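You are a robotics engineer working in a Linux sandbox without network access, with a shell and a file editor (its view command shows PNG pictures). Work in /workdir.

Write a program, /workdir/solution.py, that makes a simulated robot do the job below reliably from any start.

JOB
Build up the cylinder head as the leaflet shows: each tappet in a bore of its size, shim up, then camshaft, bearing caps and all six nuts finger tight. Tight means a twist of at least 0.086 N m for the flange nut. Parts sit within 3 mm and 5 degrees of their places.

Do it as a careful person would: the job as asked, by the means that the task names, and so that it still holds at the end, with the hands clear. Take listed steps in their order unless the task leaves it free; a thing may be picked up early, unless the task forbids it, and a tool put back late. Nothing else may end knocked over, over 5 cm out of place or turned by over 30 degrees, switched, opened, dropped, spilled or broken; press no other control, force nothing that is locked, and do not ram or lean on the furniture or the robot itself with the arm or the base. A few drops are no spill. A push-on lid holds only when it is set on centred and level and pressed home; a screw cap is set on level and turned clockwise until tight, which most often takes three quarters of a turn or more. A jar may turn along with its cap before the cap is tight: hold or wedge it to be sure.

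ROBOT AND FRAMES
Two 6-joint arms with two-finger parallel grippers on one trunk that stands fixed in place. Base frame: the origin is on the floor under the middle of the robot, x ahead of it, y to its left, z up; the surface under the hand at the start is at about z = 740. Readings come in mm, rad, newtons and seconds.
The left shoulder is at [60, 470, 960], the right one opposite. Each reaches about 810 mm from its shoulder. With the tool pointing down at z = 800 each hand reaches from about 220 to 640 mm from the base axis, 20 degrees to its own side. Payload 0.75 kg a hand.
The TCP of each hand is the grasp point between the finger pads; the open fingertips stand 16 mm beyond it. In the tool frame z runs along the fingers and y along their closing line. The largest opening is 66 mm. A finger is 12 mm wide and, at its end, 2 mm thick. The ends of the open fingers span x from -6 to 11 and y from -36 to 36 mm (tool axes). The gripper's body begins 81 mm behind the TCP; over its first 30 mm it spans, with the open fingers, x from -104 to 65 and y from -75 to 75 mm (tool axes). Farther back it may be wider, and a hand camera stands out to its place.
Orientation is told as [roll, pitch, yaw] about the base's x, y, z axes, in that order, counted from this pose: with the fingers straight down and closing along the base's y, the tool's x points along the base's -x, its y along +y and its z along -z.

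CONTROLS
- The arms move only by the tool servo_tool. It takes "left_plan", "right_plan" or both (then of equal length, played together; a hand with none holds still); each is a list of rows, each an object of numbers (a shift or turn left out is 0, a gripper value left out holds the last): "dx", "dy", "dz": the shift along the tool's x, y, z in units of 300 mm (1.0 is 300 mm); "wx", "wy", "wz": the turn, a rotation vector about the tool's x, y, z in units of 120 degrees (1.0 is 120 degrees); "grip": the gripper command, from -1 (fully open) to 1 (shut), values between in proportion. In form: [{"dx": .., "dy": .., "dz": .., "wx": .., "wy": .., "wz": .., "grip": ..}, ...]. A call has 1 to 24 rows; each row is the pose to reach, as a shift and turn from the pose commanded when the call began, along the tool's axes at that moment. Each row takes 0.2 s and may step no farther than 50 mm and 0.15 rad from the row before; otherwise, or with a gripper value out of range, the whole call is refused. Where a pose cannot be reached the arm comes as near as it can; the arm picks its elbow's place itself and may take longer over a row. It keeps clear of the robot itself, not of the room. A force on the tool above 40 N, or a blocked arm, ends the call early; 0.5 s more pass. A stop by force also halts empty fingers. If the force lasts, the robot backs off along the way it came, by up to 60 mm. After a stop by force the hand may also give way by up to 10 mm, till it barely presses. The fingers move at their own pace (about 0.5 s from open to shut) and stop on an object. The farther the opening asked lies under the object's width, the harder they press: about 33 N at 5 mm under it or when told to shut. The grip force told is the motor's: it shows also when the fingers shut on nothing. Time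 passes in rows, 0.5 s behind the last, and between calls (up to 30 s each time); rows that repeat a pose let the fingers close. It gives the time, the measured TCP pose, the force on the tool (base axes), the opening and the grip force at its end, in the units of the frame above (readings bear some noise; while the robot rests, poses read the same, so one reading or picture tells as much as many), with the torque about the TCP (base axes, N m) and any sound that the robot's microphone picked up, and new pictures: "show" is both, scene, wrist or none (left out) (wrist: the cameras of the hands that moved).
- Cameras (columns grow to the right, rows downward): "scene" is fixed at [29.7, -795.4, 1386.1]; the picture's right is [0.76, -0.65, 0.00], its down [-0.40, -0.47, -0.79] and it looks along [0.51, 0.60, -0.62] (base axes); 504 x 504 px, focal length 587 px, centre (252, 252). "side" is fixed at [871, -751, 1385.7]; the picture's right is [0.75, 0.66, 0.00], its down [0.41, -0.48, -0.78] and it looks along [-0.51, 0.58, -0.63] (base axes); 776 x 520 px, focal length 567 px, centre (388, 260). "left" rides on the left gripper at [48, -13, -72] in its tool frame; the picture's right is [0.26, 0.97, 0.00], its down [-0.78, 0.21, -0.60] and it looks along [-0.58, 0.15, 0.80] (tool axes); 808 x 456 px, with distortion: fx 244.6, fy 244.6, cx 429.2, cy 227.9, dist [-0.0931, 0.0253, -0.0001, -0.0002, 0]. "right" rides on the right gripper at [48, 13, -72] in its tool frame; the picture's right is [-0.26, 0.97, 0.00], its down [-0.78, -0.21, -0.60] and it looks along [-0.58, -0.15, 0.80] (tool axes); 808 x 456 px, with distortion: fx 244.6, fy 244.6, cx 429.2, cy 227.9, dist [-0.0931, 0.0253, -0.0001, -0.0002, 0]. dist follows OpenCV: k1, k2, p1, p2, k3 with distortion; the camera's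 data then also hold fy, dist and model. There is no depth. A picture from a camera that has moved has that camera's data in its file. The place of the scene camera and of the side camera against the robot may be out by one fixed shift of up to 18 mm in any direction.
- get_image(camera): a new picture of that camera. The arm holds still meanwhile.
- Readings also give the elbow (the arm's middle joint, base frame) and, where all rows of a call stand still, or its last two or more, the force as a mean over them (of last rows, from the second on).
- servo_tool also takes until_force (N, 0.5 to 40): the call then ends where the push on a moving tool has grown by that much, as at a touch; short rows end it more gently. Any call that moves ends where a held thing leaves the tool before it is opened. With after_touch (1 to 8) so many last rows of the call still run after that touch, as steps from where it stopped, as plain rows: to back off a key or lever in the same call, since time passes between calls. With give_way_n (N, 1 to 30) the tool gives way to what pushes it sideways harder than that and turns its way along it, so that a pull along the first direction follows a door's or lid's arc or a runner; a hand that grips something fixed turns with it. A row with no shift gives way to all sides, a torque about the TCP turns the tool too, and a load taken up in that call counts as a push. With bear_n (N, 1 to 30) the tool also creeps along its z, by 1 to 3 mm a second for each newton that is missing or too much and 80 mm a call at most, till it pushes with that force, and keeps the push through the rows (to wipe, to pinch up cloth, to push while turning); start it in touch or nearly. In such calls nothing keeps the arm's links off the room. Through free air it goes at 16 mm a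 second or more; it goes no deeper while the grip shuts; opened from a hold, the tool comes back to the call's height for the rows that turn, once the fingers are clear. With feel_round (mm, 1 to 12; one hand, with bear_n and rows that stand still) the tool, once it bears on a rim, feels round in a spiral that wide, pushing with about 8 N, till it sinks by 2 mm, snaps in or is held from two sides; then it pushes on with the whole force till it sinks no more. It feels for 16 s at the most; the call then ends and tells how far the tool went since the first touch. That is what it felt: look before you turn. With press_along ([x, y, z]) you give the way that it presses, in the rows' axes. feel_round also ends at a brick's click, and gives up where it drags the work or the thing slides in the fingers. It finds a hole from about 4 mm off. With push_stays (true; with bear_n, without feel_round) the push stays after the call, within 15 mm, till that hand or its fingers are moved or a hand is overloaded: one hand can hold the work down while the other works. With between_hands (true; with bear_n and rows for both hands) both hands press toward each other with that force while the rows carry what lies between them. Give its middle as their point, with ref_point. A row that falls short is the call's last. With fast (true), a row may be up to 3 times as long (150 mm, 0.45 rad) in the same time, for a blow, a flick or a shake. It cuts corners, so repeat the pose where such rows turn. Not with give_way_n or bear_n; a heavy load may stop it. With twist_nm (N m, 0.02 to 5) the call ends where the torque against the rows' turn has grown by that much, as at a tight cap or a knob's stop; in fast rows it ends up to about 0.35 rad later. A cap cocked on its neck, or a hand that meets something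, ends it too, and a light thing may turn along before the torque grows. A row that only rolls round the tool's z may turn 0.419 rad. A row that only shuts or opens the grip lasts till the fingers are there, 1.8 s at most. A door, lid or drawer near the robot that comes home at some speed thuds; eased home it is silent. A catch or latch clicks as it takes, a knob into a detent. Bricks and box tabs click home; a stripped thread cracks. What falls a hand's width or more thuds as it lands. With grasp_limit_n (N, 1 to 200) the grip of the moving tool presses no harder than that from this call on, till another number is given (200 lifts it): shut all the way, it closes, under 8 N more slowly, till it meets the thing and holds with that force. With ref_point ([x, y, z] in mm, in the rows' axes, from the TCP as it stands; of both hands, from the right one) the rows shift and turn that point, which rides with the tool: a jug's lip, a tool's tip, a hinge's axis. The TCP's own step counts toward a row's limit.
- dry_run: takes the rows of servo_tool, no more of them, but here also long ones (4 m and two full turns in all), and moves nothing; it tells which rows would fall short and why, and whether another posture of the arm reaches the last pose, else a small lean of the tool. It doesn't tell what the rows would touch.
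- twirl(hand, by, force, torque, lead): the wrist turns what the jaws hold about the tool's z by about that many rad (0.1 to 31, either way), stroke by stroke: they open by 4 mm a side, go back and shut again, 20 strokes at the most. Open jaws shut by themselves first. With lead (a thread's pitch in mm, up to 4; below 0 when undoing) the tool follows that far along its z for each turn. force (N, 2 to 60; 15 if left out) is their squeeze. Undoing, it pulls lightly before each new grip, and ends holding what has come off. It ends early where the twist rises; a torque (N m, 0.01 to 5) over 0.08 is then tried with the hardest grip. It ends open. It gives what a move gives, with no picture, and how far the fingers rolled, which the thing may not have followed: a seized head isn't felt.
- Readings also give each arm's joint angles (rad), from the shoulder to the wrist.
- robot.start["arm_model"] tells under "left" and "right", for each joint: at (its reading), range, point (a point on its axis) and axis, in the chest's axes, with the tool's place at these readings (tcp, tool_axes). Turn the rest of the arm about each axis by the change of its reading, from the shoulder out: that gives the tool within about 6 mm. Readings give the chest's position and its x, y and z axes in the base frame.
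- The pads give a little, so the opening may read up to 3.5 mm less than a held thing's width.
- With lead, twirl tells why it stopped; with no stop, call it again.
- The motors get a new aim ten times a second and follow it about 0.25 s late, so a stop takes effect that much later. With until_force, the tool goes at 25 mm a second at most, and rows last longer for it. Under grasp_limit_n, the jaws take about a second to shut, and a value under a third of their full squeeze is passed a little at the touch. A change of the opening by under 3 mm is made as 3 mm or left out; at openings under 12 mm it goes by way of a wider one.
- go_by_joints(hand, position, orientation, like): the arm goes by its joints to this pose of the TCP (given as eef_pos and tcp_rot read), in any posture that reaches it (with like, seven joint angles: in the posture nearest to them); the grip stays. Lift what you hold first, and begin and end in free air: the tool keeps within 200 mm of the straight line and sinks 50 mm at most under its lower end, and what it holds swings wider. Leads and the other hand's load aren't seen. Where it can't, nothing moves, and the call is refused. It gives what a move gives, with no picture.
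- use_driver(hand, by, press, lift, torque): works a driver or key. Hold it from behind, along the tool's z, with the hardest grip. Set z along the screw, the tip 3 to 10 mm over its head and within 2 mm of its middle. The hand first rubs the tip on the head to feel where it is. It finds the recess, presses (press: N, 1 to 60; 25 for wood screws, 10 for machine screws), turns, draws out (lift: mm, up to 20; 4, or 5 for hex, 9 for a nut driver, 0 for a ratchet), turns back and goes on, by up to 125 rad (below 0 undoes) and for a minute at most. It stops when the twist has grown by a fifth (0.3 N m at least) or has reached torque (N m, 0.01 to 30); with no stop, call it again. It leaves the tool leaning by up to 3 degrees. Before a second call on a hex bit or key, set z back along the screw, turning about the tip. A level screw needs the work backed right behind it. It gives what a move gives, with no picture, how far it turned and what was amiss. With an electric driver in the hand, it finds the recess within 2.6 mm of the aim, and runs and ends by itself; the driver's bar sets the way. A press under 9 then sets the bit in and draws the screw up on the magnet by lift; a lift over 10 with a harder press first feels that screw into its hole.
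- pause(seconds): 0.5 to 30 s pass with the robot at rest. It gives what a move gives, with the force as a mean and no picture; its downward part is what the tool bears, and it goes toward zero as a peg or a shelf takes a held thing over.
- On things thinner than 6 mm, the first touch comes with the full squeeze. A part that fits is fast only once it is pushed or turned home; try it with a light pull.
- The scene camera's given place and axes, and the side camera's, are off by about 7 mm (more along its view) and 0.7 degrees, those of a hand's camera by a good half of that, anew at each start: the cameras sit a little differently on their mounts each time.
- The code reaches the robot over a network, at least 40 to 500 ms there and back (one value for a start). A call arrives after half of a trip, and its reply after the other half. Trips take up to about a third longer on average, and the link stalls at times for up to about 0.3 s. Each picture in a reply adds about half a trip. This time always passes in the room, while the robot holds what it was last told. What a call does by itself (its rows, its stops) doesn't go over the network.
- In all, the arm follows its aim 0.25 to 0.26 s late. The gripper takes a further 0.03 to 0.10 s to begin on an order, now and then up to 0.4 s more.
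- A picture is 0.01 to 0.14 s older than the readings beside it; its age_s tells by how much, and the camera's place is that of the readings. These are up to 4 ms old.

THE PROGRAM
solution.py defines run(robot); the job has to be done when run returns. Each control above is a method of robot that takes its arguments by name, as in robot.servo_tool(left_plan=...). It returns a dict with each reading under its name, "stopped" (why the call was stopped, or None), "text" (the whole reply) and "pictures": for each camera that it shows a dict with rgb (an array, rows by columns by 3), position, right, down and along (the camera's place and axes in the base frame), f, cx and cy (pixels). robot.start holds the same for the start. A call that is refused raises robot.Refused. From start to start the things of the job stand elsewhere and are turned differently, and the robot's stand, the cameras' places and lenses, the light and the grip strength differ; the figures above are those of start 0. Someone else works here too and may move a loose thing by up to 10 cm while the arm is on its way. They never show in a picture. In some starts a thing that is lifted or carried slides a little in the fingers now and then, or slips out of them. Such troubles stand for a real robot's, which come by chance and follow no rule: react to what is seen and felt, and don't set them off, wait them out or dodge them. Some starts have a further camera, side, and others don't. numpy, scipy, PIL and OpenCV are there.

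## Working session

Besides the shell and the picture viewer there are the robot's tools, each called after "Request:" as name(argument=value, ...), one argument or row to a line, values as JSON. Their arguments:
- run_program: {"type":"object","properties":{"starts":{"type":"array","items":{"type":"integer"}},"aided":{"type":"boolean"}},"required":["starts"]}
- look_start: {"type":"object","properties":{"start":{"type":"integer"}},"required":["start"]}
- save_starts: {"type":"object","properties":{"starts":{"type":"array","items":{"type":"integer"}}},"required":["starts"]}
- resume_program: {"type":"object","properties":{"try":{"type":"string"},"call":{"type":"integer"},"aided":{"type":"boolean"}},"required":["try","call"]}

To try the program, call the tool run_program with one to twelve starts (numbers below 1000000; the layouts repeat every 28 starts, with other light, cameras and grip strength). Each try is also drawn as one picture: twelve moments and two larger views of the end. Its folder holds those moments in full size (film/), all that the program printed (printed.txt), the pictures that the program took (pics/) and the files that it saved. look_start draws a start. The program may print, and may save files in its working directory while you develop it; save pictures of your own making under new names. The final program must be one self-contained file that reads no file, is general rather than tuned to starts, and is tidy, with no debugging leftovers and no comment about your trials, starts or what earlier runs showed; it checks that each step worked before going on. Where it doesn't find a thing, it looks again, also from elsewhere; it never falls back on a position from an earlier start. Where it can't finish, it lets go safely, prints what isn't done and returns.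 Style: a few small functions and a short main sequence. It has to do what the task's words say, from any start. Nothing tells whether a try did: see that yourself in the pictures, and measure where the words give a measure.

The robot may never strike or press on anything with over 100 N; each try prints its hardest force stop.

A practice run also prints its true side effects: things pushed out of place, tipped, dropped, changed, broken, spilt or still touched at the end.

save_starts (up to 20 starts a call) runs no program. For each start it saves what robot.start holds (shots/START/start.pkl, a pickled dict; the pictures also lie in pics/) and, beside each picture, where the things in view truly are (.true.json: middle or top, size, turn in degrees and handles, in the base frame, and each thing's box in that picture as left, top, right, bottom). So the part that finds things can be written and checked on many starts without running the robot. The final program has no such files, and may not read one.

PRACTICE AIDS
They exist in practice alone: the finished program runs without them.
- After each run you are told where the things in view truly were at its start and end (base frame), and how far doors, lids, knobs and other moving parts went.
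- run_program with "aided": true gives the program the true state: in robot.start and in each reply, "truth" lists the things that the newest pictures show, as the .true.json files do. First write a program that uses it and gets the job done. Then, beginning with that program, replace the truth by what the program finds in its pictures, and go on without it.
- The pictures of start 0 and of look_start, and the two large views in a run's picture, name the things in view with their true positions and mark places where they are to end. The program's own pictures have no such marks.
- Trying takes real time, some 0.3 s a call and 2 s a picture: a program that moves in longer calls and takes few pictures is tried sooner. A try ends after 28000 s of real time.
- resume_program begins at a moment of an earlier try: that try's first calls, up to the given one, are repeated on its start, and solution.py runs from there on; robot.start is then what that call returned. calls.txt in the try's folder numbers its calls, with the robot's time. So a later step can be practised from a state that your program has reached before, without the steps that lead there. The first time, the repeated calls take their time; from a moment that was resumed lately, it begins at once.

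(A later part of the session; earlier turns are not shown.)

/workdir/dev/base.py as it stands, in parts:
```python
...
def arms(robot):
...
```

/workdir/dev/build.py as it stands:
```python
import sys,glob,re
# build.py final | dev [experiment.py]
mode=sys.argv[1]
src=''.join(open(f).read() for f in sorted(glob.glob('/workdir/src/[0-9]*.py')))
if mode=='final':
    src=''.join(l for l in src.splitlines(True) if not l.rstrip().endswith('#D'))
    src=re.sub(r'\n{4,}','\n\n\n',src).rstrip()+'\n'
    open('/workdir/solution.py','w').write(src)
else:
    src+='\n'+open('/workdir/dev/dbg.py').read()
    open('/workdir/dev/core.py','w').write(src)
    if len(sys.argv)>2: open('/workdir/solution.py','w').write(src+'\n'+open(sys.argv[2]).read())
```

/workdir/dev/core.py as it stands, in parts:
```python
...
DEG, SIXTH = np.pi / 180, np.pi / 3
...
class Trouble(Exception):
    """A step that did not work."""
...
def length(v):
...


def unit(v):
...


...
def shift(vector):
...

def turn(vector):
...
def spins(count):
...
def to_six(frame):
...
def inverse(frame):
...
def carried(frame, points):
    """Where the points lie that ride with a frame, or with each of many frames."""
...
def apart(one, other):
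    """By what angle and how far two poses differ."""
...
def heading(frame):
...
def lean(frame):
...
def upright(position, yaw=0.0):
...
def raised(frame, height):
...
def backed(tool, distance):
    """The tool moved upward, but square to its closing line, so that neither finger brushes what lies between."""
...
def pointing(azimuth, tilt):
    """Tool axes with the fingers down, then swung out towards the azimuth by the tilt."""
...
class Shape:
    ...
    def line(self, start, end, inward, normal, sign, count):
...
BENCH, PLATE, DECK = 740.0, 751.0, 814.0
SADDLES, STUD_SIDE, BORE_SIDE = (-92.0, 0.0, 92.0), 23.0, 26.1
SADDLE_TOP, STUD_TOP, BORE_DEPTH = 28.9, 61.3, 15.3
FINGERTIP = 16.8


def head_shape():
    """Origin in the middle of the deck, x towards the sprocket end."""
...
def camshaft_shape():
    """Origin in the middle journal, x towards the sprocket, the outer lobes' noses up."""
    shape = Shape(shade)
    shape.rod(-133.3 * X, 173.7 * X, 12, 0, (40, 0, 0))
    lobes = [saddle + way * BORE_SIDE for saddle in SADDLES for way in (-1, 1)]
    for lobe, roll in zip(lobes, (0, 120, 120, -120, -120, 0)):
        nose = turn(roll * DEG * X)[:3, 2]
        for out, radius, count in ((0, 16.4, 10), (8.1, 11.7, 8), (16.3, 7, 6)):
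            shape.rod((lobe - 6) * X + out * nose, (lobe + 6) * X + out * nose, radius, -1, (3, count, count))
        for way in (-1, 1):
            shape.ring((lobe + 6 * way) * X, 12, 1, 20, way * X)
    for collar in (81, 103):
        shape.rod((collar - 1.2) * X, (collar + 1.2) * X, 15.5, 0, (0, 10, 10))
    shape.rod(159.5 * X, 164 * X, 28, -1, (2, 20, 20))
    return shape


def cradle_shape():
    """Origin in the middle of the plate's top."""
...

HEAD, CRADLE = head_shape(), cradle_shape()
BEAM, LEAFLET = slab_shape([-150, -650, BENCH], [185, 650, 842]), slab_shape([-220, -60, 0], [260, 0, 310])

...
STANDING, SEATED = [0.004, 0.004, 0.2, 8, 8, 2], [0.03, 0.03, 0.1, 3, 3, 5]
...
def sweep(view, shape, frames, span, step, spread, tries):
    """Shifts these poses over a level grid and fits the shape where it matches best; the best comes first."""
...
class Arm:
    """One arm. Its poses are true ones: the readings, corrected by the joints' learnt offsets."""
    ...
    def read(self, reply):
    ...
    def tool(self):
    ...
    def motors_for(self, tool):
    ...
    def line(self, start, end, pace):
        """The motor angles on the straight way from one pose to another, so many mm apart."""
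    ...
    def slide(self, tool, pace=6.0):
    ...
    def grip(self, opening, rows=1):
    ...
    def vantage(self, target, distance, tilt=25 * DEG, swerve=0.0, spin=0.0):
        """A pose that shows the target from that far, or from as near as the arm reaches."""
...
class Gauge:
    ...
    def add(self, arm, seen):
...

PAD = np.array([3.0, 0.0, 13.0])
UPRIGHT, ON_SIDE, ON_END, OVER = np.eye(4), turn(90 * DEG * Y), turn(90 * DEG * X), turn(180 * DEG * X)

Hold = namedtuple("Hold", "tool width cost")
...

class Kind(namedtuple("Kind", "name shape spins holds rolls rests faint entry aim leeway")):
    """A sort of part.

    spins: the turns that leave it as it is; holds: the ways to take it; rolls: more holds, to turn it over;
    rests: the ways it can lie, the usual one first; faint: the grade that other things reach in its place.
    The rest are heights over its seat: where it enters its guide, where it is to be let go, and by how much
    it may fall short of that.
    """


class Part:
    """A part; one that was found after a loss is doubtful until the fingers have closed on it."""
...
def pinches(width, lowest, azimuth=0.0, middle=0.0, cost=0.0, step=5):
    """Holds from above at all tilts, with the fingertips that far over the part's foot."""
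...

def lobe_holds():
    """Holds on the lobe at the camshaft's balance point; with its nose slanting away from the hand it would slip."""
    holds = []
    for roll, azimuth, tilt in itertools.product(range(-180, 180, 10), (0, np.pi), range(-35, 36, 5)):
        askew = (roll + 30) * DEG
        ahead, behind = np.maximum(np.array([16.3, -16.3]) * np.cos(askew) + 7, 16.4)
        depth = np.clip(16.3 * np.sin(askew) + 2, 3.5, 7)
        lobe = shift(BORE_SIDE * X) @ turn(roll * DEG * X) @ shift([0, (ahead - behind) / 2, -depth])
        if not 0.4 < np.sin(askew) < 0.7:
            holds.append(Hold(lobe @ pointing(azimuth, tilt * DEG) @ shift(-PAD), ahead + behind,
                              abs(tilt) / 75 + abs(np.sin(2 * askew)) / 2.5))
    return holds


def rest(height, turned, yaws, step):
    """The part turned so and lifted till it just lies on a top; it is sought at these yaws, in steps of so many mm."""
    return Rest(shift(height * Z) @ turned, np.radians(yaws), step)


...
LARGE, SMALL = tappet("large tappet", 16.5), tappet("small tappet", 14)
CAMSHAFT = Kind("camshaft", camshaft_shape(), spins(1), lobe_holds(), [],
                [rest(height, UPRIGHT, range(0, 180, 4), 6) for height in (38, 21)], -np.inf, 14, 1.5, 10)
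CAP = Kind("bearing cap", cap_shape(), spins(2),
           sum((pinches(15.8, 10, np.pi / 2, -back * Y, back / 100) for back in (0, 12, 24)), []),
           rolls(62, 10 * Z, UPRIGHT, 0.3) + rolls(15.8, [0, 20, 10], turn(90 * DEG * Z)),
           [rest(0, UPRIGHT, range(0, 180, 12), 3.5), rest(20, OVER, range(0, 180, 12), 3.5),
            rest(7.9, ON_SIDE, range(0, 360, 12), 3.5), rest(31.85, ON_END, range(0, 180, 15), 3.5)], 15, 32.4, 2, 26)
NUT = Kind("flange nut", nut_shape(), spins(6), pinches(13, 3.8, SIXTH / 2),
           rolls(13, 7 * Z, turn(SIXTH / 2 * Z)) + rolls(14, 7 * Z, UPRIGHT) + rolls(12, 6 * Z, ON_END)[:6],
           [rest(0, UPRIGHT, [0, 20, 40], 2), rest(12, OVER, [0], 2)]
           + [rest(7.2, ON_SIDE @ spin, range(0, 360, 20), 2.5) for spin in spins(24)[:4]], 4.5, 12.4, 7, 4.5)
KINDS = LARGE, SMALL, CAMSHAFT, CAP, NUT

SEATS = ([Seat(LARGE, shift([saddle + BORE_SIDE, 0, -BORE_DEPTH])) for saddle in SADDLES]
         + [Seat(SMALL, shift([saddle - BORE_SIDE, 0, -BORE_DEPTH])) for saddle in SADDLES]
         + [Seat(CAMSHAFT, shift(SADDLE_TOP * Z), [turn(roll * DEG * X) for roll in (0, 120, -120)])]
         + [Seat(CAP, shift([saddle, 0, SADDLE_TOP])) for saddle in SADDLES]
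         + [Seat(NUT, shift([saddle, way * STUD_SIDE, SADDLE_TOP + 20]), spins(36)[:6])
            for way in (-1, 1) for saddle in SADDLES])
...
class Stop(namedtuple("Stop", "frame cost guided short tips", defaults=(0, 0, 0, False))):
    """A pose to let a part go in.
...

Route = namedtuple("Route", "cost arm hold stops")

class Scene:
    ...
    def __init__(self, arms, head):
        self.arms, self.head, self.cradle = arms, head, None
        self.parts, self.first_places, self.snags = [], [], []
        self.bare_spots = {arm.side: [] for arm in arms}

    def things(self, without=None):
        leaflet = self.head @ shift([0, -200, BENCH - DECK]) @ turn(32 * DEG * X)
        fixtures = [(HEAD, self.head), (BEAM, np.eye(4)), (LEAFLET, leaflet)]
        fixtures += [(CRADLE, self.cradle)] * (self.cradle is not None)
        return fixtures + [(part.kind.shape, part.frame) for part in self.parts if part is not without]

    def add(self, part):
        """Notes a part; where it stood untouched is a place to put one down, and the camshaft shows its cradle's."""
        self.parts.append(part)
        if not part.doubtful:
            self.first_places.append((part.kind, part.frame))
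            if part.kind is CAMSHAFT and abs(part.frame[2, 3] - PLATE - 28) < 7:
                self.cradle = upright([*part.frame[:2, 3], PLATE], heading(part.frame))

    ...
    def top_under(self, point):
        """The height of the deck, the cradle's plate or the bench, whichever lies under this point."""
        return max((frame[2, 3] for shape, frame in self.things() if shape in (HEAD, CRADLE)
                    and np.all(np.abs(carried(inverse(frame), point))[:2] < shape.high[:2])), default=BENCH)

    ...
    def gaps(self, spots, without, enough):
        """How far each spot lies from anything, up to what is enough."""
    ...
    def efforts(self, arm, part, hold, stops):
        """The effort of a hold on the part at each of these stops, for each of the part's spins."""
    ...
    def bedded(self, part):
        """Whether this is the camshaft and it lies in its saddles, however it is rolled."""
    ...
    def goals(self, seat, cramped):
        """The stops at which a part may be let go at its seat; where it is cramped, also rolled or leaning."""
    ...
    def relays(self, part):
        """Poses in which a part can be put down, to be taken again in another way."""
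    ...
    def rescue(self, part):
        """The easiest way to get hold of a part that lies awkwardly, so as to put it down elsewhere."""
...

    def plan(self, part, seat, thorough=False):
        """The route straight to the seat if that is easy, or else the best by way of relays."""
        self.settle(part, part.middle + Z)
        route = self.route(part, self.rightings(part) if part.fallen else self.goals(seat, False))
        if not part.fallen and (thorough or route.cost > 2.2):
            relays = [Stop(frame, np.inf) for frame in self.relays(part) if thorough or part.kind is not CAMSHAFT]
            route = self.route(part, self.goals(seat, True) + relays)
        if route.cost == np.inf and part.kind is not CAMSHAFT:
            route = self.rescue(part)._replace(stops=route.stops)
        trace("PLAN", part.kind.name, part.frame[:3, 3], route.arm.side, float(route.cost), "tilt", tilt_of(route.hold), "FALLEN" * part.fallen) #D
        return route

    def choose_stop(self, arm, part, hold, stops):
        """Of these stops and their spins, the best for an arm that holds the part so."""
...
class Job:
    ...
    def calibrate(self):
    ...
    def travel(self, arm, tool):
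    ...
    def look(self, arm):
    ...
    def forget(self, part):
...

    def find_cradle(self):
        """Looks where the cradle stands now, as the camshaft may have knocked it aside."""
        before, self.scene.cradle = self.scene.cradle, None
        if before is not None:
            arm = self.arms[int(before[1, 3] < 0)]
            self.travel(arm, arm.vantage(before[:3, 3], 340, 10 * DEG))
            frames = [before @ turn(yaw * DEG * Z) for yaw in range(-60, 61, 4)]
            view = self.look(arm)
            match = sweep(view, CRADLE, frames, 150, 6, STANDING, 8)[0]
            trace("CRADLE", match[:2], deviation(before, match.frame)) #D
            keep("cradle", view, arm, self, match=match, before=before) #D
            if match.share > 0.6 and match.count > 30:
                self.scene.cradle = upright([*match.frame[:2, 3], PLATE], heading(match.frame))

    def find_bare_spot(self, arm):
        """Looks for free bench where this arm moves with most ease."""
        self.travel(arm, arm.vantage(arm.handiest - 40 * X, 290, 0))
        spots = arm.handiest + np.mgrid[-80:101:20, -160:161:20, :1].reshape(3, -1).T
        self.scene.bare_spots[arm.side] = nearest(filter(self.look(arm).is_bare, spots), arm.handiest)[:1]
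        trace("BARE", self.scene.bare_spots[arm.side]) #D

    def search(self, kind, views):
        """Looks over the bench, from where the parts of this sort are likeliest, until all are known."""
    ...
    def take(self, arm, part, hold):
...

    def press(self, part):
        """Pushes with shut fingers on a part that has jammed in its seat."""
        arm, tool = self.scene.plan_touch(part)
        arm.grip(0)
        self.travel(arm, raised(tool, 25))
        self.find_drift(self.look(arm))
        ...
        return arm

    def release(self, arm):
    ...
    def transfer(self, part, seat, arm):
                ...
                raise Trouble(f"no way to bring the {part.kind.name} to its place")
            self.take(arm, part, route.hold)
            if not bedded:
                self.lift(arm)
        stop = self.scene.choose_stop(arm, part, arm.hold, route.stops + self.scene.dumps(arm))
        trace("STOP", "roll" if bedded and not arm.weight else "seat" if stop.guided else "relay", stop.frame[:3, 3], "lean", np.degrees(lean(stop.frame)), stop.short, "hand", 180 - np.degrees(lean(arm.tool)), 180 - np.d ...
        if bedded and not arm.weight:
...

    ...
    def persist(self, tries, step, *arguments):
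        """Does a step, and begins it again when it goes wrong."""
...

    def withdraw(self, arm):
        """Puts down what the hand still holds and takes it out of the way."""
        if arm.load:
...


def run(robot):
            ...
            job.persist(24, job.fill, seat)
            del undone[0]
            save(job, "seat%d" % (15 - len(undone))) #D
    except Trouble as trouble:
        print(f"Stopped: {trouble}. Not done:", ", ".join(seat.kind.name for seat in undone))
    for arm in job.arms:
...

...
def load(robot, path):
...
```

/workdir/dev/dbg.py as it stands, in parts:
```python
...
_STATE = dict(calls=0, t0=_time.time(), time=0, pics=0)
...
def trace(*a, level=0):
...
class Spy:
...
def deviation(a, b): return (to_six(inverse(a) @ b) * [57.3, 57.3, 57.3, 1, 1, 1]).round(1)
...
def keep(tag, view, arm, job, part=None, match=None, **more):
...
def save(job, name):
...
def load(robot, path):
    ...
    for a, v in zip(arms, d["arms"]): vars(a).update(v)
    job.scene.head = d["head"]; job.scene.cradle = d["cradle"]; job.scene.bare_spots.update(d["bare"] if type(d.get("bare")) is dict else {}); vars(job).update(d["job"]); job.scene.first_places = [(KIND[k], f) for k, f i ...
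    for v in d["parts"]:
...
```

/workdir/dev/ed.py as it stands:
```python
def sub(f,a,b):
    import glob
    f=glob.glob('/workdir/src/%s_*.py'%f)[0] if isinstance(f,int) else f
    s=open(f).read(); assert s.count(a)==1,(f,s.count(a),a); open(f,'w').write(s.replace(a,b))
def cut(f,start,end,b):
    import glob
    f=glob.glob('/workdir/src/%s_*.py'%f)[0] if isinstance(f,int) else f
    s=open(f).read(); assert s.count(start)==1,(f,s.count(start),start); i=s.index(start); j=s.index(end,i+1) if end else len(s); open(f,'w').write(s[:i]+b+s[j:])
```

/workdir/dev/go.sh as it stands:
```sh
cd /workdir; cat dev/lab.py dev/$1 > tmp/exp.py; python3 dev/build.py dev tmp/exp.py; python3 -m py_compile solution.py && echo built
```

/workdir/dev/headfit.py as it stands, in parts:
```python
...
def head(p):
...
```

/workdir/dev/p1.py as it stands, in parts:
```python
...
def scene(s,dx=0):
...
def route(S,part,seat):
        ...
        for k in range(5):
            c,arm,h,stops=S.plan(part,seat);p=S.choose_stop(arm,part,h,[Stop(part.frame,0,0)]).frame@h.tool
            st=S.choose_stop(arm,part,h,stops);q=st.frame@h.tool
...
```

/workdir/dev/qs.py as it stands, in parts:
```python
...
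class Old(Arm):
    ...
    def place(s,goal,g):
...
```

```bash
cd /workdir/runs && for d in 036_start57 036_start58 036_start67 036_start70 039_start101 040_start116 040_start120 040_start132 039_start106; do echo "== $d"; awk '/SAVED seat5/{f=1} /SAVED seat6/{f=0} f' $d/trace.txt | grep -E "PLAN|shut|STOP|!! st|found camshaft|TROUBLE|in hand" | sed 's/ c[0-9]*\]/]/; s/; the comm.*//; s/ off .*//' | grep -v "TROUBLE stopped" | cut -c1-150 | awk '/in hand/{n++; if(n>1) next} !/in hand/{n=0} {print}' | head -14; done
```

```text
== 036_start57
[510 964s] PLAN camshaft [539.7 -164.3 759.3] right 10.09 tilt 175 
[515 996s] TROUBLE the camshaft has turned
[516 996s] PLAN camshaft [538.9 -163.9 759.5] right 11.3 tilt -165 
[532 1051s] shut 33.6 32.8
[535 1054s] in hand (112, 0.51) [-1.4 -0.1 0.1 -0.1 0.3 1.9] w 33.6 lean 122.08 TRUE [554.0, -141.0, 802.0] yaw -94.0 tilt 123
[535 1054s] STOP seat [397.2 -108.2 841] lean 160.0 5 hand 18.2 42.27
[539 1063s] in hand (107, 0.49) [-1.5 -0 0.2 -0 0.2 1.8] w 33.6 lean 160.35 TRUE [400.0, -93.0, 876.0] yaw -90.0 tilt 161
[557 1084s] PLAN camshaft [396.9 -108.3 838.7] right 5.74 tilt -180 
[572 1136s] shut 33.6 32.8
[572 1136s] STOP roll [397.2 -108.2 841] lean 50.0 5 hand 16.45 50.0
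[577 1149s] PLAN camshaft [397.3 -107.6 839.8] right 6.05 tilt -175 
[589 1200s] shut 33.6 32.8
[589 1200s] STOP roll [397.2 -108.2 841] lean 60.0 5 hand 16.11 50.18
[594 1212s] PLAN camshaft [396.9 -108.6 840.4] right 2.02 tilt 0 
== 036_start58
[343 592s] PLAN camshaft [291.6 -63.8 778.7] right 4.96 tilt 10 
[357 625s] shut 34.3 33.88
[359 628s] !! stopped stopped in row 6 (right hand): the held thing left the tool
[366 634s] found camshaft (170, 0.74) 34.89 [292.4 -34.8 778.6] 18.98 TRUE [294.0, -37.0, 780.0] yaw -94.0 tilt 18
[366 634s] PLAN camshaft [291.2 -54.9 778.5] left inf tilt 145 
[366 634s] TROUBLE no way to bring the camshaft to its place
[369 666s] found camshaft (204, 0.78) 36.02 [292.8 -34.6 778.3] 19.36 TRUE [294.0, -37.0, 780.0] yaw -94.0 tilt 18
[369 666s] PLAN camshaft [291.7 -54.7 778.3] left inf tilt 145 
[369 666s] TROUBLE no way to bring the camshaft to its place
[372 697s] found camshaft (200, 0.77) 35.38 [292.4 -34.6 778.2] 19.98 TRUE [294.0, -37.0, 780.0] yaw -94.0 tilt 18
[372 697s] PLAN camshaft [291.3 -54.8 778.1] left inf tilt 145 
[372 697s] TROUBLE no way to bring the camshaft to its place
[375 728s] found camshaft (201, 0.77) 35.65 [292.9 -34.5 778.4] 19.13 TRUE [294.0, -37.0, 780.0] yaw -94.0 tilt 18
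[375 728s] PLAN camshaft [291.7 -54.7 778.4] left inf tilt 145 
== 036_start67
[548 1118s] PLAN camshaft [454.1 -140.5 779.7] right 1.94 tilt 15 
[565 1160s] shut 39.9 39.45
[568 1163s] in hand (125, 0.6) [-1 0.4 -0 0.2 -0.2 1.3] w 39.9 lean 0.53 TRUE [479.0, -95.0, 819.0] yaw -91.0 tilt 1
[568 1163s] STOP seat [596.4 -115.7 843.6] lean 0.0 0 hand 24.29 24.81
[572 1172s] in hand (117, 0.56) [-0.7 0.4 -0 0.2 -0.1 1.4] w 39.9 lean 0.0 TRUE [602.0, -92.0, 883.0] yaw -90.0 tilt 0
[583 1189s] PLAN camshaft [596.2 -116.4 842.5] right 2.27 tilt 15 
[600 1224s] TROUBLE the camshaft has turned
[601 1224s] PLAN camshaft [596.5 -116.4 842.5] left inf tilt 145 
[601 1224s] TROUBLE no way to bring the camshaft to its place
[606 1242s] found camshaft (144, 0.84) 26.95 [596.5 -96.1 841.7] 8.65 TRUE [600.0, -92.0, 842.0] yaw -90.0 tilt 7
[609 1275s] PLAN camshaft [596.4 -116.4 842.2] right 5.54 tilt 10 
[621 1311s] shut 40.1 39.7
[621 1311s] STOP roll [596.4 -115.7 843.6] lean 0.0 2.5 hand 26.05 31.47
[625 1317s] PLAN camshaft [596.8 -116.2 842.2] right 5.74 tilt 10 
== 036_start70
[516 994s] PLAN camshaft [432.2 -83.3 780.1] right 2.04 tilt -10 
[528 1027s] shut 40.0 39.7
[531 1030s] in hand (169, 0.74) [0.9 -0.1 -0.5 -0.4 0.2 -0.1] w 40.0 lean 1.0 TRUE [445.0, -45.0, 814.0] yaw -89.0 tilt 0
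[531 1030s] STOP seat [602.4 -105.3 844.4] lean 0.0 2.5 hand 29.74 31.47
[535 1038s] in hand (176, 0.78) [0.8 -0.1 -0.5 -0.4 0.2 -0.1] w 40.0 lean 0.31 TRUE [599.0, -92.0, 879.0] yaw -90.0 tilt 1
[551 1060s] PLAN camshaft [602.4 -105.2 843.3] right 2.65 tilt 15 
[568 1103s] TROUBLE the camshaft has turned
[569 1103s] PLAN camshaft [603.8 -105.3 843.4] left inf tilt 145 
[569 1103s] TROUBLE no way to bring the camshaft to its place
[574 1121s] found camshaft (147, 0.75) 21.84 [602.4 -84.9 843.4] 8.76 TRUE [600.0, -91.0, 842.0] yaw -90.0 tilt 7
[577 1154s] PLAN camshaft [602.4 -105.3 843.1] right 5.87 tilt 15 
[589 1192s] shut 40.0 39.7
[589 1192s] STOP roll [602.4 -105.3 844.4] lean 0.0 2.5 hand 26.67 33.23
[593 1197s] PLAN camshaft [602.1 -106.1 843.7] right 5.93 tilt -10 
== 039_start101
[418 806s] PLAN camshaft [338.7 -18.8 780.8] left 1.72 tilt 10 
[434 845s] shut 40.0 39.45
[436 848s] !! stopped stopped in row 6 (left hand): the held thing left the tool
[444 861s] found camshaft (194, 0.72) 16.52 [359.5 -14.1 780] 29.0 TRUE [355.0, -14.0, 780.0] yaw -105.0 tilt 27
[444 861s] PLAN camshaft [354.1 -33.5 780] right 1.88 tilt 15 
[455 909s] shut 40.0 39.45
[458 912s] in hand (112, 0.54) [-1.3 0.4 0.3 -0.7 -0.1 0.4] w 40.0 lean 26.16 TRUE [365.0, 1.0, 816.0] yaw -105.0 tilt 27
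[458 912s] STOP seat [504.3 -14 844] lean 0.0 0 hand 16.63 24.81
[462 920s] in hand (113, 0.54) [-1.5 0.3 0.3 -0.8 -0 0.5] w 40.0 lean 0.61 TRUE [501.0, 8.0, 881.0] yaw -90.0 tilt 1
== 040_start116
[530 814s] PLAN camshaft [429 -243 760.6] right 5.55 tilt 10 
[545 846s] shut 33.8 33.88
[548 848s] in hand (140, 0.62) [-1.7 0.7 0.2 1.2 -0.1 0.6] w 33.8 lean 31.86 TRUE [479.0, -226.0, 800.0] yaw 175.0 tilt 34
[548 848s] STOP seat [444.9 -13.1 843.3] lean 30.0 5 hand 15.31 14.11
[552 859s] in hand (138, 0.61) [-1.3 0.8 0 1.3 -0.3 0.6] w 33.8 lean 29.97 TRUE [451.0, 8.0, 883.0] yaw -90.0 tilt 32
[575 884s] PLAN camshaft [446.5 -12.4 846.7] left 3.03 tilt -30 
[590 918s] shut 34.7 33.88
[590 918s] STOP roll [444.9 -13.1 843.3] lean 0.0 2.5 hand 32.67 35.53
[594 926s] PLAN camshaft [444.8 -13.7 842] left 1.85 tilt -10 
[609 953s] shut 39.2 38.72
[609 953s] STOP roll [444.9 -13.1 843.3] lean 0.0 0 hand 18.5 14.11
== 040_start120
[528 750s] PLAN camshaft [374.4 -106.2 778] right 2.08 tilt 10 
[543 778s] shut 40.3 39.7
[546 781s] in hand (125, 0.58) [-2.3 0.1 0 0.4 0.1 0.5] w 40.3 lean 0.2 TRUE [391.0, -62.0, 817.0] yaw -89.0 tilt 1
[546 781s] STOP seat [553.4 -55.2 841.9] lean 0.0 2.5 hand 29.41 31.47
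[550 790s] in hand (120, 0.56) [-3.5 0.1 0.1 0.4 0.1 0.5] w 40.3 lean 0.92 TRUE [550.0, -42.0, 881.0] yaw -90.0 tilt 0
[566 806s] PLAN camshaft [553.5 -55.6 840.7] right 3.19 tilt -10 
[585 841s] shut 39.9 39.7
[585 841s] STOP roll [553.4 -55.2 841.9] lean 0.0 2.5 hand 27.88 31.47
== 040_start132
[415 713s] PLAN camshaft [343 -90.9 778.2] right 1.21 tilt 0 
[430 738s] shut 40.0 39.45
[433 741s] in hand (113, 0.52) [-1 0.2 0.1 0.1 0.1 0.1] w 40.0 lean 1.18 TRUE [353.0, -48.0, 818.0] yaw -83.0 tilt 0
[433 741s] STOP seat [500.6 -108.3 842.6] lean 0.0 0 hand 20.21 20.0
[437 749s] in hand (115, 0.53) [-0.5 0.3 0.1 0.1 0.1 0.1] w 40.0 lean 0.29 TRUE [500.0, -93.0, 881.0] yaw -91.0 tilt 1
[450 766s] PLAN camshaft [500.9 -108.8 840.8] right 1.25 tilt 0 
[464 796s] shut 40.0 39.45
[464 796s] STOP roll [500.6 -108.3 842.6] lean 0.0 0 hand 13.0 20.0
== 039_start106
[354 643s] PLAN camshaft [284.6 -122.5 780.5] right 1.34 tilt 0 
[369 683s] shut 39.2 38.72
[372 686s] in hand (129, 0.6) [2.6 0.6 0.2 -0.9 -0.2 0.1] w 39.2 lean 1.01 TRUE [296.0, -73.0, 817.0] yaw -87.0 tilt 0
[372 686s] STOP seat [450 -113.1 843.1] lean 0.0 0 hand 11.79 10.0
[376 693s] in hand (118, 0.55) [-1.9 0.4 0.1 -0.9 -0 -1.3] w 38.9 lean 4.44 TRUE [449.0, -92.0, 879.0] yaw -90.0 tilt 4
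[389 710s] PLAN camshaft [450.1 -113.7 841.5] right 1.17 tilt 0 
[402 748s] shut 39.8 39.45
[402 748s] STOP roll [450 -113.1 843.1] lean 0.0 0 hand 13.36 20.0
```

```bash
cd /workdir && cat > tmp/e.py <<'EOF'
from ed import *
sub(2,'''FINGERTIP = 16.8
''','''LOBES = list(zip([saddle + way * BORE_SIDE for saddle in SADDLES for way in (-1, 1)], (0, 120, 120, -120, -120, 0)))
FINGERTIP = 16.8
''')
sub(2,'''    lobes = [saddle + way * BORE_SIDE for saddle in SADDLES for way in (-1, 1)]
    for lobe, roll in zip(lobes, (0, 120, 120, -120, -120, 0)):
''','''    for lobe, roll in LOBES:
''')
cut(5,'def lobe_holds():','def rest(','''def lobe_holds(along, nose, step):
    """Holds on one of the camshaft's lobes; with its nose slanting away from the hand it would slip."""
    holds = []
    for roll, azimuth, tilt in itertools.product(range(-180, 180, 10), (0, np.pi), np.arange(-35, 36, step)):
        askew = (roll - nose - 90) * DEG
        ahead, behind = np.maximum(np.array([16.3, -16.3]) * np.cos(askew) + 7, 16.4)
        depth = np.clip(16.3 * np.sin(askew) + 2, 3.5, 7)
        lobe = shift(along * X) @ turn(roll * DEG * X) @ shift([0, (ahead - behind) / 2, -depth])
        if not 0.4 < np.sin(askew) < 0.7:
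            holds.append(Hold(lobe @ pointing(azimuth, tilt * DEG) @ shift(-PAD), ahead + behind,
                              abs(tilt) / 75 + abs(np.sin(2 * askew)) / 2.5))
    return holds


''')
sub(5,'''CAMSHAFT = Kind("camshaft", camshaft_shape(), spins(1), lobe_holds(), [],
''','''CAMSHAFT = Kind("camshaft", camshaft_shape(), spins(1), lobe_holds(*BALANCED_LOBE, 5),
                [hold for lobe in LOBES[1:5] for hold in lobe_holds(*lobe, 17.5)],
''')
sub(5,'''PAD = np.array([3.0, 0.0, 13.0])
''','''PAD, BALANCED_LOBE = np.array([3.0, 0.0, 13.0]), LOBES[3]
''')
sub(5,'''holds: the ways to take it; rolls: more holds, to turn it over;
''','''holds: the ways to take it; rolls: more, to turn it over or to drag it;
''')
sub(6,'''Route = namedtuple("Route", "cost arm hold stops")''','''Route = namedtuple("Route", "cost arm hold stops drags", defaults=[False])''')
sub(6,'''    def plan(self, part, seat, thorough=False):
''','''    def slides(self, part):
        """The poses into which the camshaft can be dragged without meeting anything or leaving its top."""
        axis, frames = carried(part.frame, np.arange(-130, 171, 5)[:, None] * X), []
        least = self.gaps(axis, part, 18).min() - 2
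        for way, far in itertools.product(spins(8) @ part.frame[:, 0], (22, 44)):
            step = far * unit(way[:3] * [1, 1, 0])
            swept = np.concatenate([axis + share * step for share in (0.25, 0.5, 0.75, 1)])
            now, then = np.abs(carried(inverse(self.head), [part.middle, part.middle + step])[:, 1])
            level = self.top_under(part.middle + step) == self.top_under(part.middle)
            if level and then < max(now + 5, 200) and self.gaps(swept, part, 18).min() > least:
                frames.append(shift(step) @ part.frame)
        return frames

    def plan_drag(self, part, goals):
        """The easiest way to drag the camshaft by any lobe to where it can be lifted by the balanced one."""
        stops = self.route(part, goals + [Stop(frame, np.inf) for frame in self.slides(part)]).stops[len(goals):]
        routes = []
        for arm, hold in itertools.product(self.arms, part.kind.rolls * bool(stops)):
            first, *efforts = self.efforts(arm, part, hold, [Stop(part.frame), *stops])[:, 0]
            costs = first + hold.cost + 2 + np.add(efforts, [stop.cost for stop in stops])
            routes.append(Route(costs.min(), arm, hold, [stops[costs.argmin()]], True))
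        return sorted(routes, key=lambda route: route.cost)[:1]

    def plan(self, part, seat, thorough=False):
''')
sub(6,'''            route = self.rescue(part)._replace(stops=route.stops)
''','''            route = self.rescue(part)._replace(stops=route.stops)
        elif route.cost > 9 and part.kind is CAMSHAFT and not (thorough or self.bedded(part)):
            route = min([route, *self.plan_drag(part, self.goals(seat, True))], key=lambda route: route.cost)
''')
sub(6,'''"FALLEN" * part.fallen) #D''','''"FALLEN" * part.fallen, "DRAG %s" % (route.stops[0].frame - part.frame)[:3, 3] if route.drags else "") #D''')
sub(7,'''            self.take(arm, part, route.hold)
            if not bedded:
''','''            self.take(arm, part, route.hold)
            if route.drags:
                return self.drag(arm, *route.stops)
            if not bedded:
''')
sub(7,'''    def press(self, part):
''','''    def drag(self, arm, stop):
        """Draws the camshaft over the top that it lies on, as far as it will go."""
        with contextlib.suppress(Trouble):
            arm.slide(raised(stop.frame @ arm.grasp, 3), 4)
        self.release(arm)

    def press(self, part):
''')
EOF
cp dev/core.py tmp/core_old.py; dev/py ../tmp/e.py; python3 dev/build.py dev
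cat > dev/p10.py <<'EOF'
from p1 import *
def trial(s,centre=None,yaw=0,roll=0,cradle=None,tilt=2.0):
    S=scene(s);part=next(p for p in S.parts if p.kind is CAMSHAFT);seat=SEATS[6];o='';t0=time.time()
    S.parts=[p for p in S.parts if p.kind not in(LARGE,SMALL)]+[Part(x.kind,S.head@x.frame) for x in SEATS[:6]]
    if centre is not None: part.frame=upright(centre,np.radians(yaw+180))@turn(-tilt*DEG*Y)@shift(-20.2*X)@turn(roll*DEG*X)
    if cradle is not None: S.cradle=shift(cradle)@S.cradle
    if s in(1,4): S.cradle=None
    for k in range(4):
        c,arm,h,stops,drags=S.plan(part,seat);p=part.frame@h.tool
        if c==np.inf: o+=' NO';break
        if drags:
            o+=' | %s c%.1f drag at %d by %s'%(arm.side[0],c,(h.tool@shift(PAD))[0,3],(stops[0].frame-part.frame)[:2,3].round());part.frame=stops[0].frame;continue
        st=S.choose_stop(arm,part,h,stops);q=st.frame@h.tool;arm.weight=13;a,b=arm.motors_for(p),arm.motors_for(q)
        o+=' | %s c%.1f q2 %.2f>%.2f hand %d>%d roll %d%s'%(arm.side[0],c,a[1],b[1],*(180-np.degrees(lean(f)) for f in(p,q)),np.degrees(to_six(inverse(S.head)@st.frame)[0]),'' if st.guided else ' relay');arm.weight=0
        part.frame=raised(st.frame,-1.5*bool(st.guided))
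        if st.guided: break
    return o+' %.0fs'%(time.time()-t0)
if __name__=='__main__':
    print(trial(11,[411,-92,762],-86,-123,[-97,0,0]),flush=True)
    for s in (1,4,2): print(s,trial(s),flush=True)
    print('head side',trial(11,[505,-92,762],-90,0),flush=True)
    print('deck',trial(11,[555,-112,836],-90,0),flush=True)
    print('2 rolled',trial(2,[294,-37,780],-94,19,tilt=0),trial(2,[294,-37,780],-94,-19,tilt=0),flush=True)
EOF
cat > tmp/a.py <<'EOF'
import sys;sys.path.insert(0,'/workdir/tmp')
import core,core_old,numpy as np
a,b=core.CAMSHAFT.holds,core_old.CAMSHAFT.holds
print(len(a),len(b),max(abs(x.tool-y.tool).max() for x,y in zip(a,b)),len(core.CAMSHAFT.rolls))
EOF
dev/py ../tmp/a.py; dev/py p10.py
```

```text
960 960 0.0 1280
 | r c7.3 drag at -65 by [44.  3.] | r c5.2 q2 0.76>1.03 hand 33>30 roll -119 22s
1  | r c8.3 q2 0.82>0.87 hand 20>33 roll 169 12s
4  | r c5.6 q2 0.68>0.95 hand 16>14 roll -29 12s
2  | r c1.4 q2 0.63>0.81 hand 11>11 roll 0 4s
head side  NO 14s
deck  | r c5.0 drag at 65 by [  0. -22.] | r c2.0 q2 0.70>0.95 hand 26>24 roll 0 15s
2 rolled  | r c5.1 q2 0.54>0.58 hand 22>35 roll 0 11s  | r c8.6 q2 0.59>1.02 hand 20>27 roll 0 12s
```

```bash
cd /workdir && cat > tmp/a.py <<'EOF'
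from p1 import *
S=scene(11);part=next(p for p in S.parts if p.kind is CAMSHAFT)
S.parts=[p for p in S.parts if p.kind not in(LARGE,SMALL)]+[Part(x.kind,S.head@x.frame) for x in SEATS[:6]]
part.frame=upright([505,-92,762],np.radians(90))@turn(-2*DEG*Y)@shift(-20.2*X)
print(S.cradle[:3,3],part.frame[:3,3])
for cr in (S.cradle,None):
    S.cradle=cr
    for arm in S.arms:
        for name in('holds','rolls'):
            H=getattr(CAMSHAFT,name);e=np.array([S.efforts(arm,part,h,[Stop(part.frame)]).min() for h in H])
            print(cr is None,arm.side,name,np.isfinite(e).sum(),e.min().round(2),sorted({int((h.tool@shift(PAD))[0,3]) for h,x in zip(H,e) if x<np.inf}))
    print([(f-part.frame)[:2,3].round().tolist() for f in S.slides(part)])
EOF
dev/py ../tmp/a.py
```

```text
[ 457.65 -137.2   751.  ] [ 505.   -112.19  761.3 ]
False left holds 0 inf []
False left rolls 0 inf []
False right holds 0 inf []
False right rolls 0 inf []
[[0.0, 22.0], [0.0, 44.0], [0.0, -22.0], [0.0, -44.0], [16.0, -16.0], [16.0, 16.0]]
True left holds 8 2.08 [26]
True left rolls 11 0.82 [26, 65]
True right holds 53 0.11 [26]
True right rolls 51 0.06 [-65, -26, 26, 65]
[[0.0, 22.0], [0.0, 44.0], [-16.0, 16.0], [-31.0, 31.0], [-22.0, 0.0], [-44.0, 0.0], [-16.0, -16.0], [-31.0, -31.0], [0.0, -22.0], [0.0, -44.0], [16.0, -16.0], [16.0, 16.0]]
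```

```bash
cd /workdir && sed -i 's/c,arm,h,stops=S.plan(part,seat)/c,arm,h,stops,_=S.plan(part,seat)/' dev/p1.py dev/p9.py && cat > tmp/a.py <<'EOF'
from p1 import *
for s in map(int,sys.argv[1:]):
  for cr in (1,0):
    S=scene(s);o=[]
    if not cr: S.cradle=None
    S.parts=[p for p in S.parts if p.kind in(CAP,NUT)]
    for x in SEATS[:7]:
        p=Part(x.kind,S.head@x.frame);p.seat=x;S.parts.append(p)
    for seat in SEATS[7:]:
        w=(S.head@seat.frame)[:3,3]
        part=min((p for p in S.parts if p.kind is seat.kind and not p.seat),key=lambda p:length(p.middle-w))
        o.append(route(S,part,seat));part.frame=S.head@seat.frame;part.seat=seat
    if cr and 'c' not in ''.join(o): break
    print(s,cr,' '.join(o),flush=True)
EOF
(dev/py ../tmp/a.py 0 1 2 3 4 6 7 9 > tmp/o1.txt &  dev/py ../tmp/a.py 11 12 16 17 18 21 23 24 > tmp/o2.txt; wait); cat tmp/o1.txt tmp/o2.txt
```

```text
4 1 r5 r10 r0cl10 r-5 r20 r-35 r-5 r-15 r-30
4 0 r5 r10 r0tr50 r-5 r20 r-35 r-5 r-15 r-30
6 1 r15 r20 r0cl25 r20 r25 r-40 r15 r20 r35
6 0 r15 r20 r10tr50 r20 r25 r-40 r15 r20 r35
7 1 r15 r10cl20 r10cl10 r20 r35 r0cl15 r15 r25 r45
7 0 r15 r10tr45 XXX r20 r35 r55 r15 r25 r45
11 1 r15 r20 r10cr45 r20 r30 r45 r10 r20 r35
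11 0 r15 r20 r15tr45 r20 r30 r45 r10 r20 r35
12 1 r25 r45 r-5cl25 r30 r45 r10cl35 r20 r35 r55
12 0 r25 r45 XXX r30 r45 r25dl50 r20 r35 r55
17 1 r5 r-30 r-5cl20 r20 r25 r45 r-15 r20 r-35
17 0 r5 r-30 XXX r20 r25 r45 r-15 r20 r-35
18 1 r20 r30 r10cl20 r20 r35 r55 r15 r25 r45
18 0 r20 r30 XXX r20 r35 r55 r15 r25 r45
21 1 r35 r-15cl40 r0cl20 r40 r55 r5cl25 r30 r45 r15cl20
21 0 r35 XXX XXX r40 r55 r30dl35 r30 r45 r30dl35
23 1 r20 r30 r10cl40 r25 r35 r55 r20 r25 r45
23 0 r20 r30 XXX r25 r35 r55 r20 r25 r45
```

```bash
cd /workdir && cat > tmp/e.py <<'EOF'
from ed import *
sub(2,'''HEAD, CRADLE = head_shape(), cradle_shape()
''','''HEAD = head_shape()
''')
sub(5,'''KINDS = LARGE, SMALL, CAMSHAFT, CAP, NUT
''','''KINDS = LARGE, SMALL, CAMSHAFT, CAP, NUT
CRADLE = Kind("cradle", cradle_shape(), spins(1), pinches(55, -7, 0, -23 * X) + pinches(55, -7, np.pi, -23 * X))
''')
sub(5,'''class Kind(namedtuple("Kind", "name shape spins holds rolls rests faint entry aim leeway")):''',
'''class Kind(namedtuple("Kind", "name shape spins holds rolls rests faint entry aim leeway", defaults=[None] * 6)):''')
sub(5,'''                [hold for lobe in LOBES[1:5] for hold in lobe_holds(*lobe, 17.5)],
''','''                [hold._replace(tool=backed(hold.tool, 3)) for lobe in LOBES[1:5] for hold in lobe_holds(*lobe, 17.5)],
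''')
sub(6,'''        self.arms, self.head, self.cradle = arms, head, None
''','''        self.arms, self.head, self.cradle, self.cradle_home = arms, head, None, None
''')
sub(6,'''[(CRADLE, self.cradle)]''','''[(CRADLE.shape, self.cradle)]''')
sub(6,'''if shape in (HEAD, CRADLE)
''','''if shape in (HEAD, CRADLE.shape)
''')
sub(6,'''                self.cradle = upright(''','''                self.cradle = self.cradle_home = upright(''')
sub(6,'''            route = min([route, *self.plan_drag(part, self.goals(seat, True))], key=lambda route: route.cost)
''','''            route = min([route, *self.plan_drag(part, self.goals(seat, True))], key=lambda route: route.cost)
            if route.cost == np.inf and self.cradle is not None:
                self.cradle = None
                return self.plan(part, seat)
''')
sub(6,'''        """The route straight to the seat if that is easy, or else the best by way of relays."""
''','''        """The route straight to the seat if that is easy, or else the best by way of relays.

        Where the light cradle leaves no room round the camshaft, the fingers may push it aside.
        """
''')
cut(7,'    def find_cradle(self):','    def find_bare_spot','''    def find_cradle(self):
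        """Looks where the cradle stands now, as the camshaft may have knocked it aside."""
        beside, self.scene.cradle = self.scene.head @ shift([-10, 170, PLATE - DECK]), None
        arm, frames = self.arms[int(beside[1, 3] < 0)], [beside @ turn(yaw * DEG * Z) for yaw in range(-60, 61, 4)]
        for swerve in (0, 0.6, -0.6):
            self.travel(arm, arm.vantage(beside[:3, 3], 330, 10 * DEG, swerve))
            arm.grip(66)
            view = self.look(arm)
            match = sweep(view, CRADLE.shape, frames, 150, 6, STANDING, 8)[0]
            trace("CRADLE", match[:2], deviation(beside if self.scene.cradle_home is None else self.scene.cradle_home, match.frame)) #D
            keep("cradle", view, arm, self, match=match) #D
            if match.share > 0.7 and match.count > 35:
                self.scene.cradle = upright([*match.frame[:2, 3], PLATE], heading(match.frame))
                return

''')
sub(7,'''        """Draws the camshaft over the top that it lies on, as far as it will go."""''','''        """Draws the held thing over the top that it lies on, as far as it will go."""''')
sub(7,'''    def withdraw(self, arm):
''','''    def return_cradle(self):
        """Puts the cradle back if it was knocked out of place."""
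        scene, home = self.scene, Stop(self.scene.cradle_home)
        for left in reversed(range(4)):
            self.persist(3, self.find_cradle)
            if home.frame is None or scene.cradle is None or np.all(apart(home.frame, scene.cradle) < [20 * DEG, 35]):
                return
            if left:
                part, scene.cradle = Part(CRADLE, scene.cradle), None
                route = scene.route(part, [home])
                with contextlib.suppress(Trouble):
                    self.take(route.arm, part, route.hold)
                    self.drag(route.arm, home)
        print("The cradle is still out of place.")

    def withdraw(self, arm):
''')
sub(7,'''            del undone[0]
''','''            del undone[0]
            if seat.kind is CAMSHAFT:
                job.return_cradle()
''')
EOF
dev/py ../tmp/e.py; grep -n "CRADLE" src/*.py dev/dbg.py | cut -c1-140
python3 - <<'EOF'
s=open('/workdir/dev/dbg.py').read()
s=s.replace('job.scene.cradle = d["cradle"];','job.scene.cradle = job.scene.cradle_home = d["cradle"];')
open('/workdir/dev/dbg.py','w').write(s)
EOF
cat > dev/y10.py <<'EOF'
_STATE.update(most=8,last=500)
def run(robot):
    pics={}
    for s in ('left','right'):
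        r=robot.get_image(camera=s);pics[s]=r['pictures'][s]
    robot.start['pictures']=pics
    robot=Spy(robot);job=Job(robot);job.calibrate()
    for seat in SEATS[:6]:
        p=Part(seat.kind,job.scene.head@seat.frame);p.seat=seat;job.scene.parts.append(p)
    job.scene.add(Part(CAMSHAFT,upright([458,-137,779],90*DEG)))
    for kind in (CAP,NUT): job.search(kind,4)
    for arm in job.arms: job.find_bare_spot(arm)
    job.forget(job.scene.parts[6])
    save(job,'seat5')
    try:
        job.persist(6,job.fill,SEATS[6]);save(job,'seat6');job.return_cradle()
    except (Trouble,SystemExit) as t: trace('FAILED',t)
    trace('END')
EOF
sh dev/go.sh y10.py
```

```text
src/5_parts.py:102:CRADLE = Kind("cradle", cradle_shape(), spins(1), pinches(55, -7, 0, -23 * X) + pinches(55, -7, np.pi, -23 * X))
src/6_plan.py:26:        fixtures += [(CRADLE.shape, self.cradle)] * (self.cradle is not None)
src/6_plan.py:42:        return max((frame[2, 3] for shape, frame in self.things() if shape in (HEAD, CRADLE.shape)
src/7_job.py:202:            match = sweep(view, CRADLE.shape, frames, 150, 6, STANDING, 8)[0]
src/7_job.py:203:            trace("CRADLE", match[:2], deviation(beside if self.scene.cradle_home is None else self.scene.cradle_home, matc
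src/7_job.py:496:                part, scene.cradle = Part(CRADLE, scene.cradle), None
built
```

Request:
resume_program(
  try="041_start151",
  call=676,
  aided=true,
)

```text
start 151: the program ran to its end; ended at 1355 s after 136 calls; force stops 0; side effects: none; picture: runs/043_start151/film.png
truly, at the start (base frame, mm): large tappet middle [531.0, 259.0, 757.0], turned -71.0 degrees; small tappet middle [554.0, 193.0, 757.0], turned -71.0 degrees; large tappet middle [496.0, 173.0, 757.0], turned -71.0 degrees; small tappet middle [590.0, 279.0, 757.0], turned -71.0 degrees; large tappet middle [473.0, 239.0, 757.0], turned -71.0 degrees; small tappet middle [613.0, 213.0, 757.0], turned -71.0 degrees; camshaft middle [458.0, -117.0, 780.0], turned -91.0 degrees; bearing cap middle [628.0, -371.0, 754.0], turned -98.0 degrees; bearing cap middle [620.0, -429.0, 754.0], turned -98.0 degrees; bearing cap middle [612.0, -486.0, 754.0], turned -98.0 degrees; flange nut middle [550.0, -361.0, 750.0], turned -98.0 degrees; flange nut middle [504.0, -355.0, 750.0], turned -98.0 degrees; flange nut middle [542.0, -418.0, 750.0], turned -98.0 degrees; flange nut middle [496.0, -412.0, 750.0], turned -98.0 degrees; flange nut middle [534.0, -476.0, 750.0], turned -98.0 degrees; flange nut middle [488.0, -469.0, 750.0], turned -98.0 degrees
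truly, at the end (base frame, mm): large tappet middle [600.0, 8.0, 811.0], turned -160.0 degrees; small tappet middle [600.0, -228.0, 811.0], turned 19.0 degrees; large tappet middle [600.0, -176.0, 811.0], turned 176.0 degrees; small tappet middle [600.0, -136.0, 811.0], turned -87.0 degrees; large tappet middle [600.0, -84.0, 811.0], turned -10.0 degrees; small tappet middle [600.0, -44.0, 811.0], turned -129.0 degrees; camshaft middle [600.0, -92.0, 842.0], turned -90.0 degrees; bearing cap middle [628.0, -371.0, 754.0], turned -98.0 degrees; bearing cap middle [620.0, -429.0, 754.0], turned -98.0 degrees; bearing cap middle [612.0, -486.0, 754.0], turned -98.0 degrees; flange nut middle [550.0, -361.0, 750.0], turned -98.0 degrees; flange nut middle [504.0, -355.0, 750.0], turned -98.0 degrees; flange nut middle [542.0, -418.0, 750.0], turned -98.0 degrees; flange nut middle [496.0, -412.0, 750.0], turned -98.0 degrees; flange nut middle [534.0, -476.0, 750.0], turned -98.0 degrees; flange nut middle [488.0, -469.0, 750.0], turned -98.0 degrees
```

```bash
cd /workdir && cat > dev/cm.sh <<'EOF'
for d in /workdir/runs/$1*; do echo "== $(basename $d)"; sed -n '/SAVED seat5/,/SAVED seat7/p' $d/trace.txt | grep -E "PLAN cam|shut|STOP|found camshaft|TROUBLE|!! st|CRADLE|SAVED|END|FAILED|DROP|inspect" | sed 's/ [0-9]*s c[0-9]*\]/]/; s/; the comm.*//; s/ off .*//; s/stopped in row.*hand): //' | grep -vE "TROUBLE the (held|force|arm was)|SAVED seat5" | cut -c1-${2:-130}; done
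EOF
sh dev/cm.sh 043
```

```text
== 043_start151
[48] found camshaft (264, 0.78) 41.54 [410.5 -93.2 761.7] 122.87 TRUE [415.0, -91.0, 763.0] yaw -86.0 tilt 124
[51] CRADLE (102, 0.99) [-0 -0 3.1 2.7 94.1 -0.2]
[51] PLAN camshaft [411.8 -113.4 760.9] right 9.03 tilt 180  DRAG [ 32.99 -29.12   0.  ]
[63] shut 33.4 32.8
[66] PLAN camshaft [441.8 -141.3 760.5] right 5.94 tilt 5  
[83] shut 33.6 32.8
[86] STOP seat [595.9 -115.1 842.1] lean 120.0 5 hand 36.15 30.38
[108] inspect (146, 0.72) [-1.4 -0 -0.3 -0.2 0.2 -0.3] TRUE [600.0, -92.0, 842.0] yaw -90.0 tilt 120
[108] SAVED seat6 108
[112] CRADLE (102, 0.99) [-0 0 3.1 2.5 94.1 -0.2]
[128] shut 55.5 55
[134] CRADLE (97, 1.0) [-0.1 -0 0.1 1 -1.8 -0.1]
[134] END
```

```bash
cd /workdir && cat > dev/y11.py <<'EOF'
_STATE.update(most=9,last=330)
def run(robot):
    rng=np.random.default_rng(int(robot.start['pictures']['scene']['rgb'].sum()))
    left=[int(rng.choice([6,7,8,9,10,11,12,14,16,19,22,25,28,31]))]
    follow=Arm.follow
    def hooked(arm,path,openings=None):
        if arm.weight and left[0]>0:
            if len(path)>=left[0]:
                follow(arm,path[:left[0]]);left[0]=0
                trace('DROP',arm.load.frame[:3,3]);arm.grip(60);arm.grip(60);arm.weight=0.0
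                follow(arm,arm.line(arm.tool,raised(arm.tool,25),8));arm.grip(0);raise Trouble('dropped')
            left[0]-=len(path)
        follow(arm,path,openings)
    Arm.follow=hooked
    robot=Spy(robot);job=Job(robot);job.calibrate()
    for kind in (CAMSHAFT,CAP,NUT): job.search(kind,4)
    job.scene.parts=[p for p in job.scene.parts if p.kind not in(LARGE,SMALL)]
    for seat in SEATS[:6]:
        p=Part(seat.kind,job.scene.head@seat.frame);p.seat=seat;job.scene.parts.append(p)
    save(job,'seat5')
    try:
        job.persist(9,job.fill,SEATS[6]);save(job,'seat6');job.return_cradle()
    except (Trouble,SystemExit) as t: trace('FAILED',t)
    trace('END')
EOF
sh dev/go.sh y11.py
```

```text
built
```

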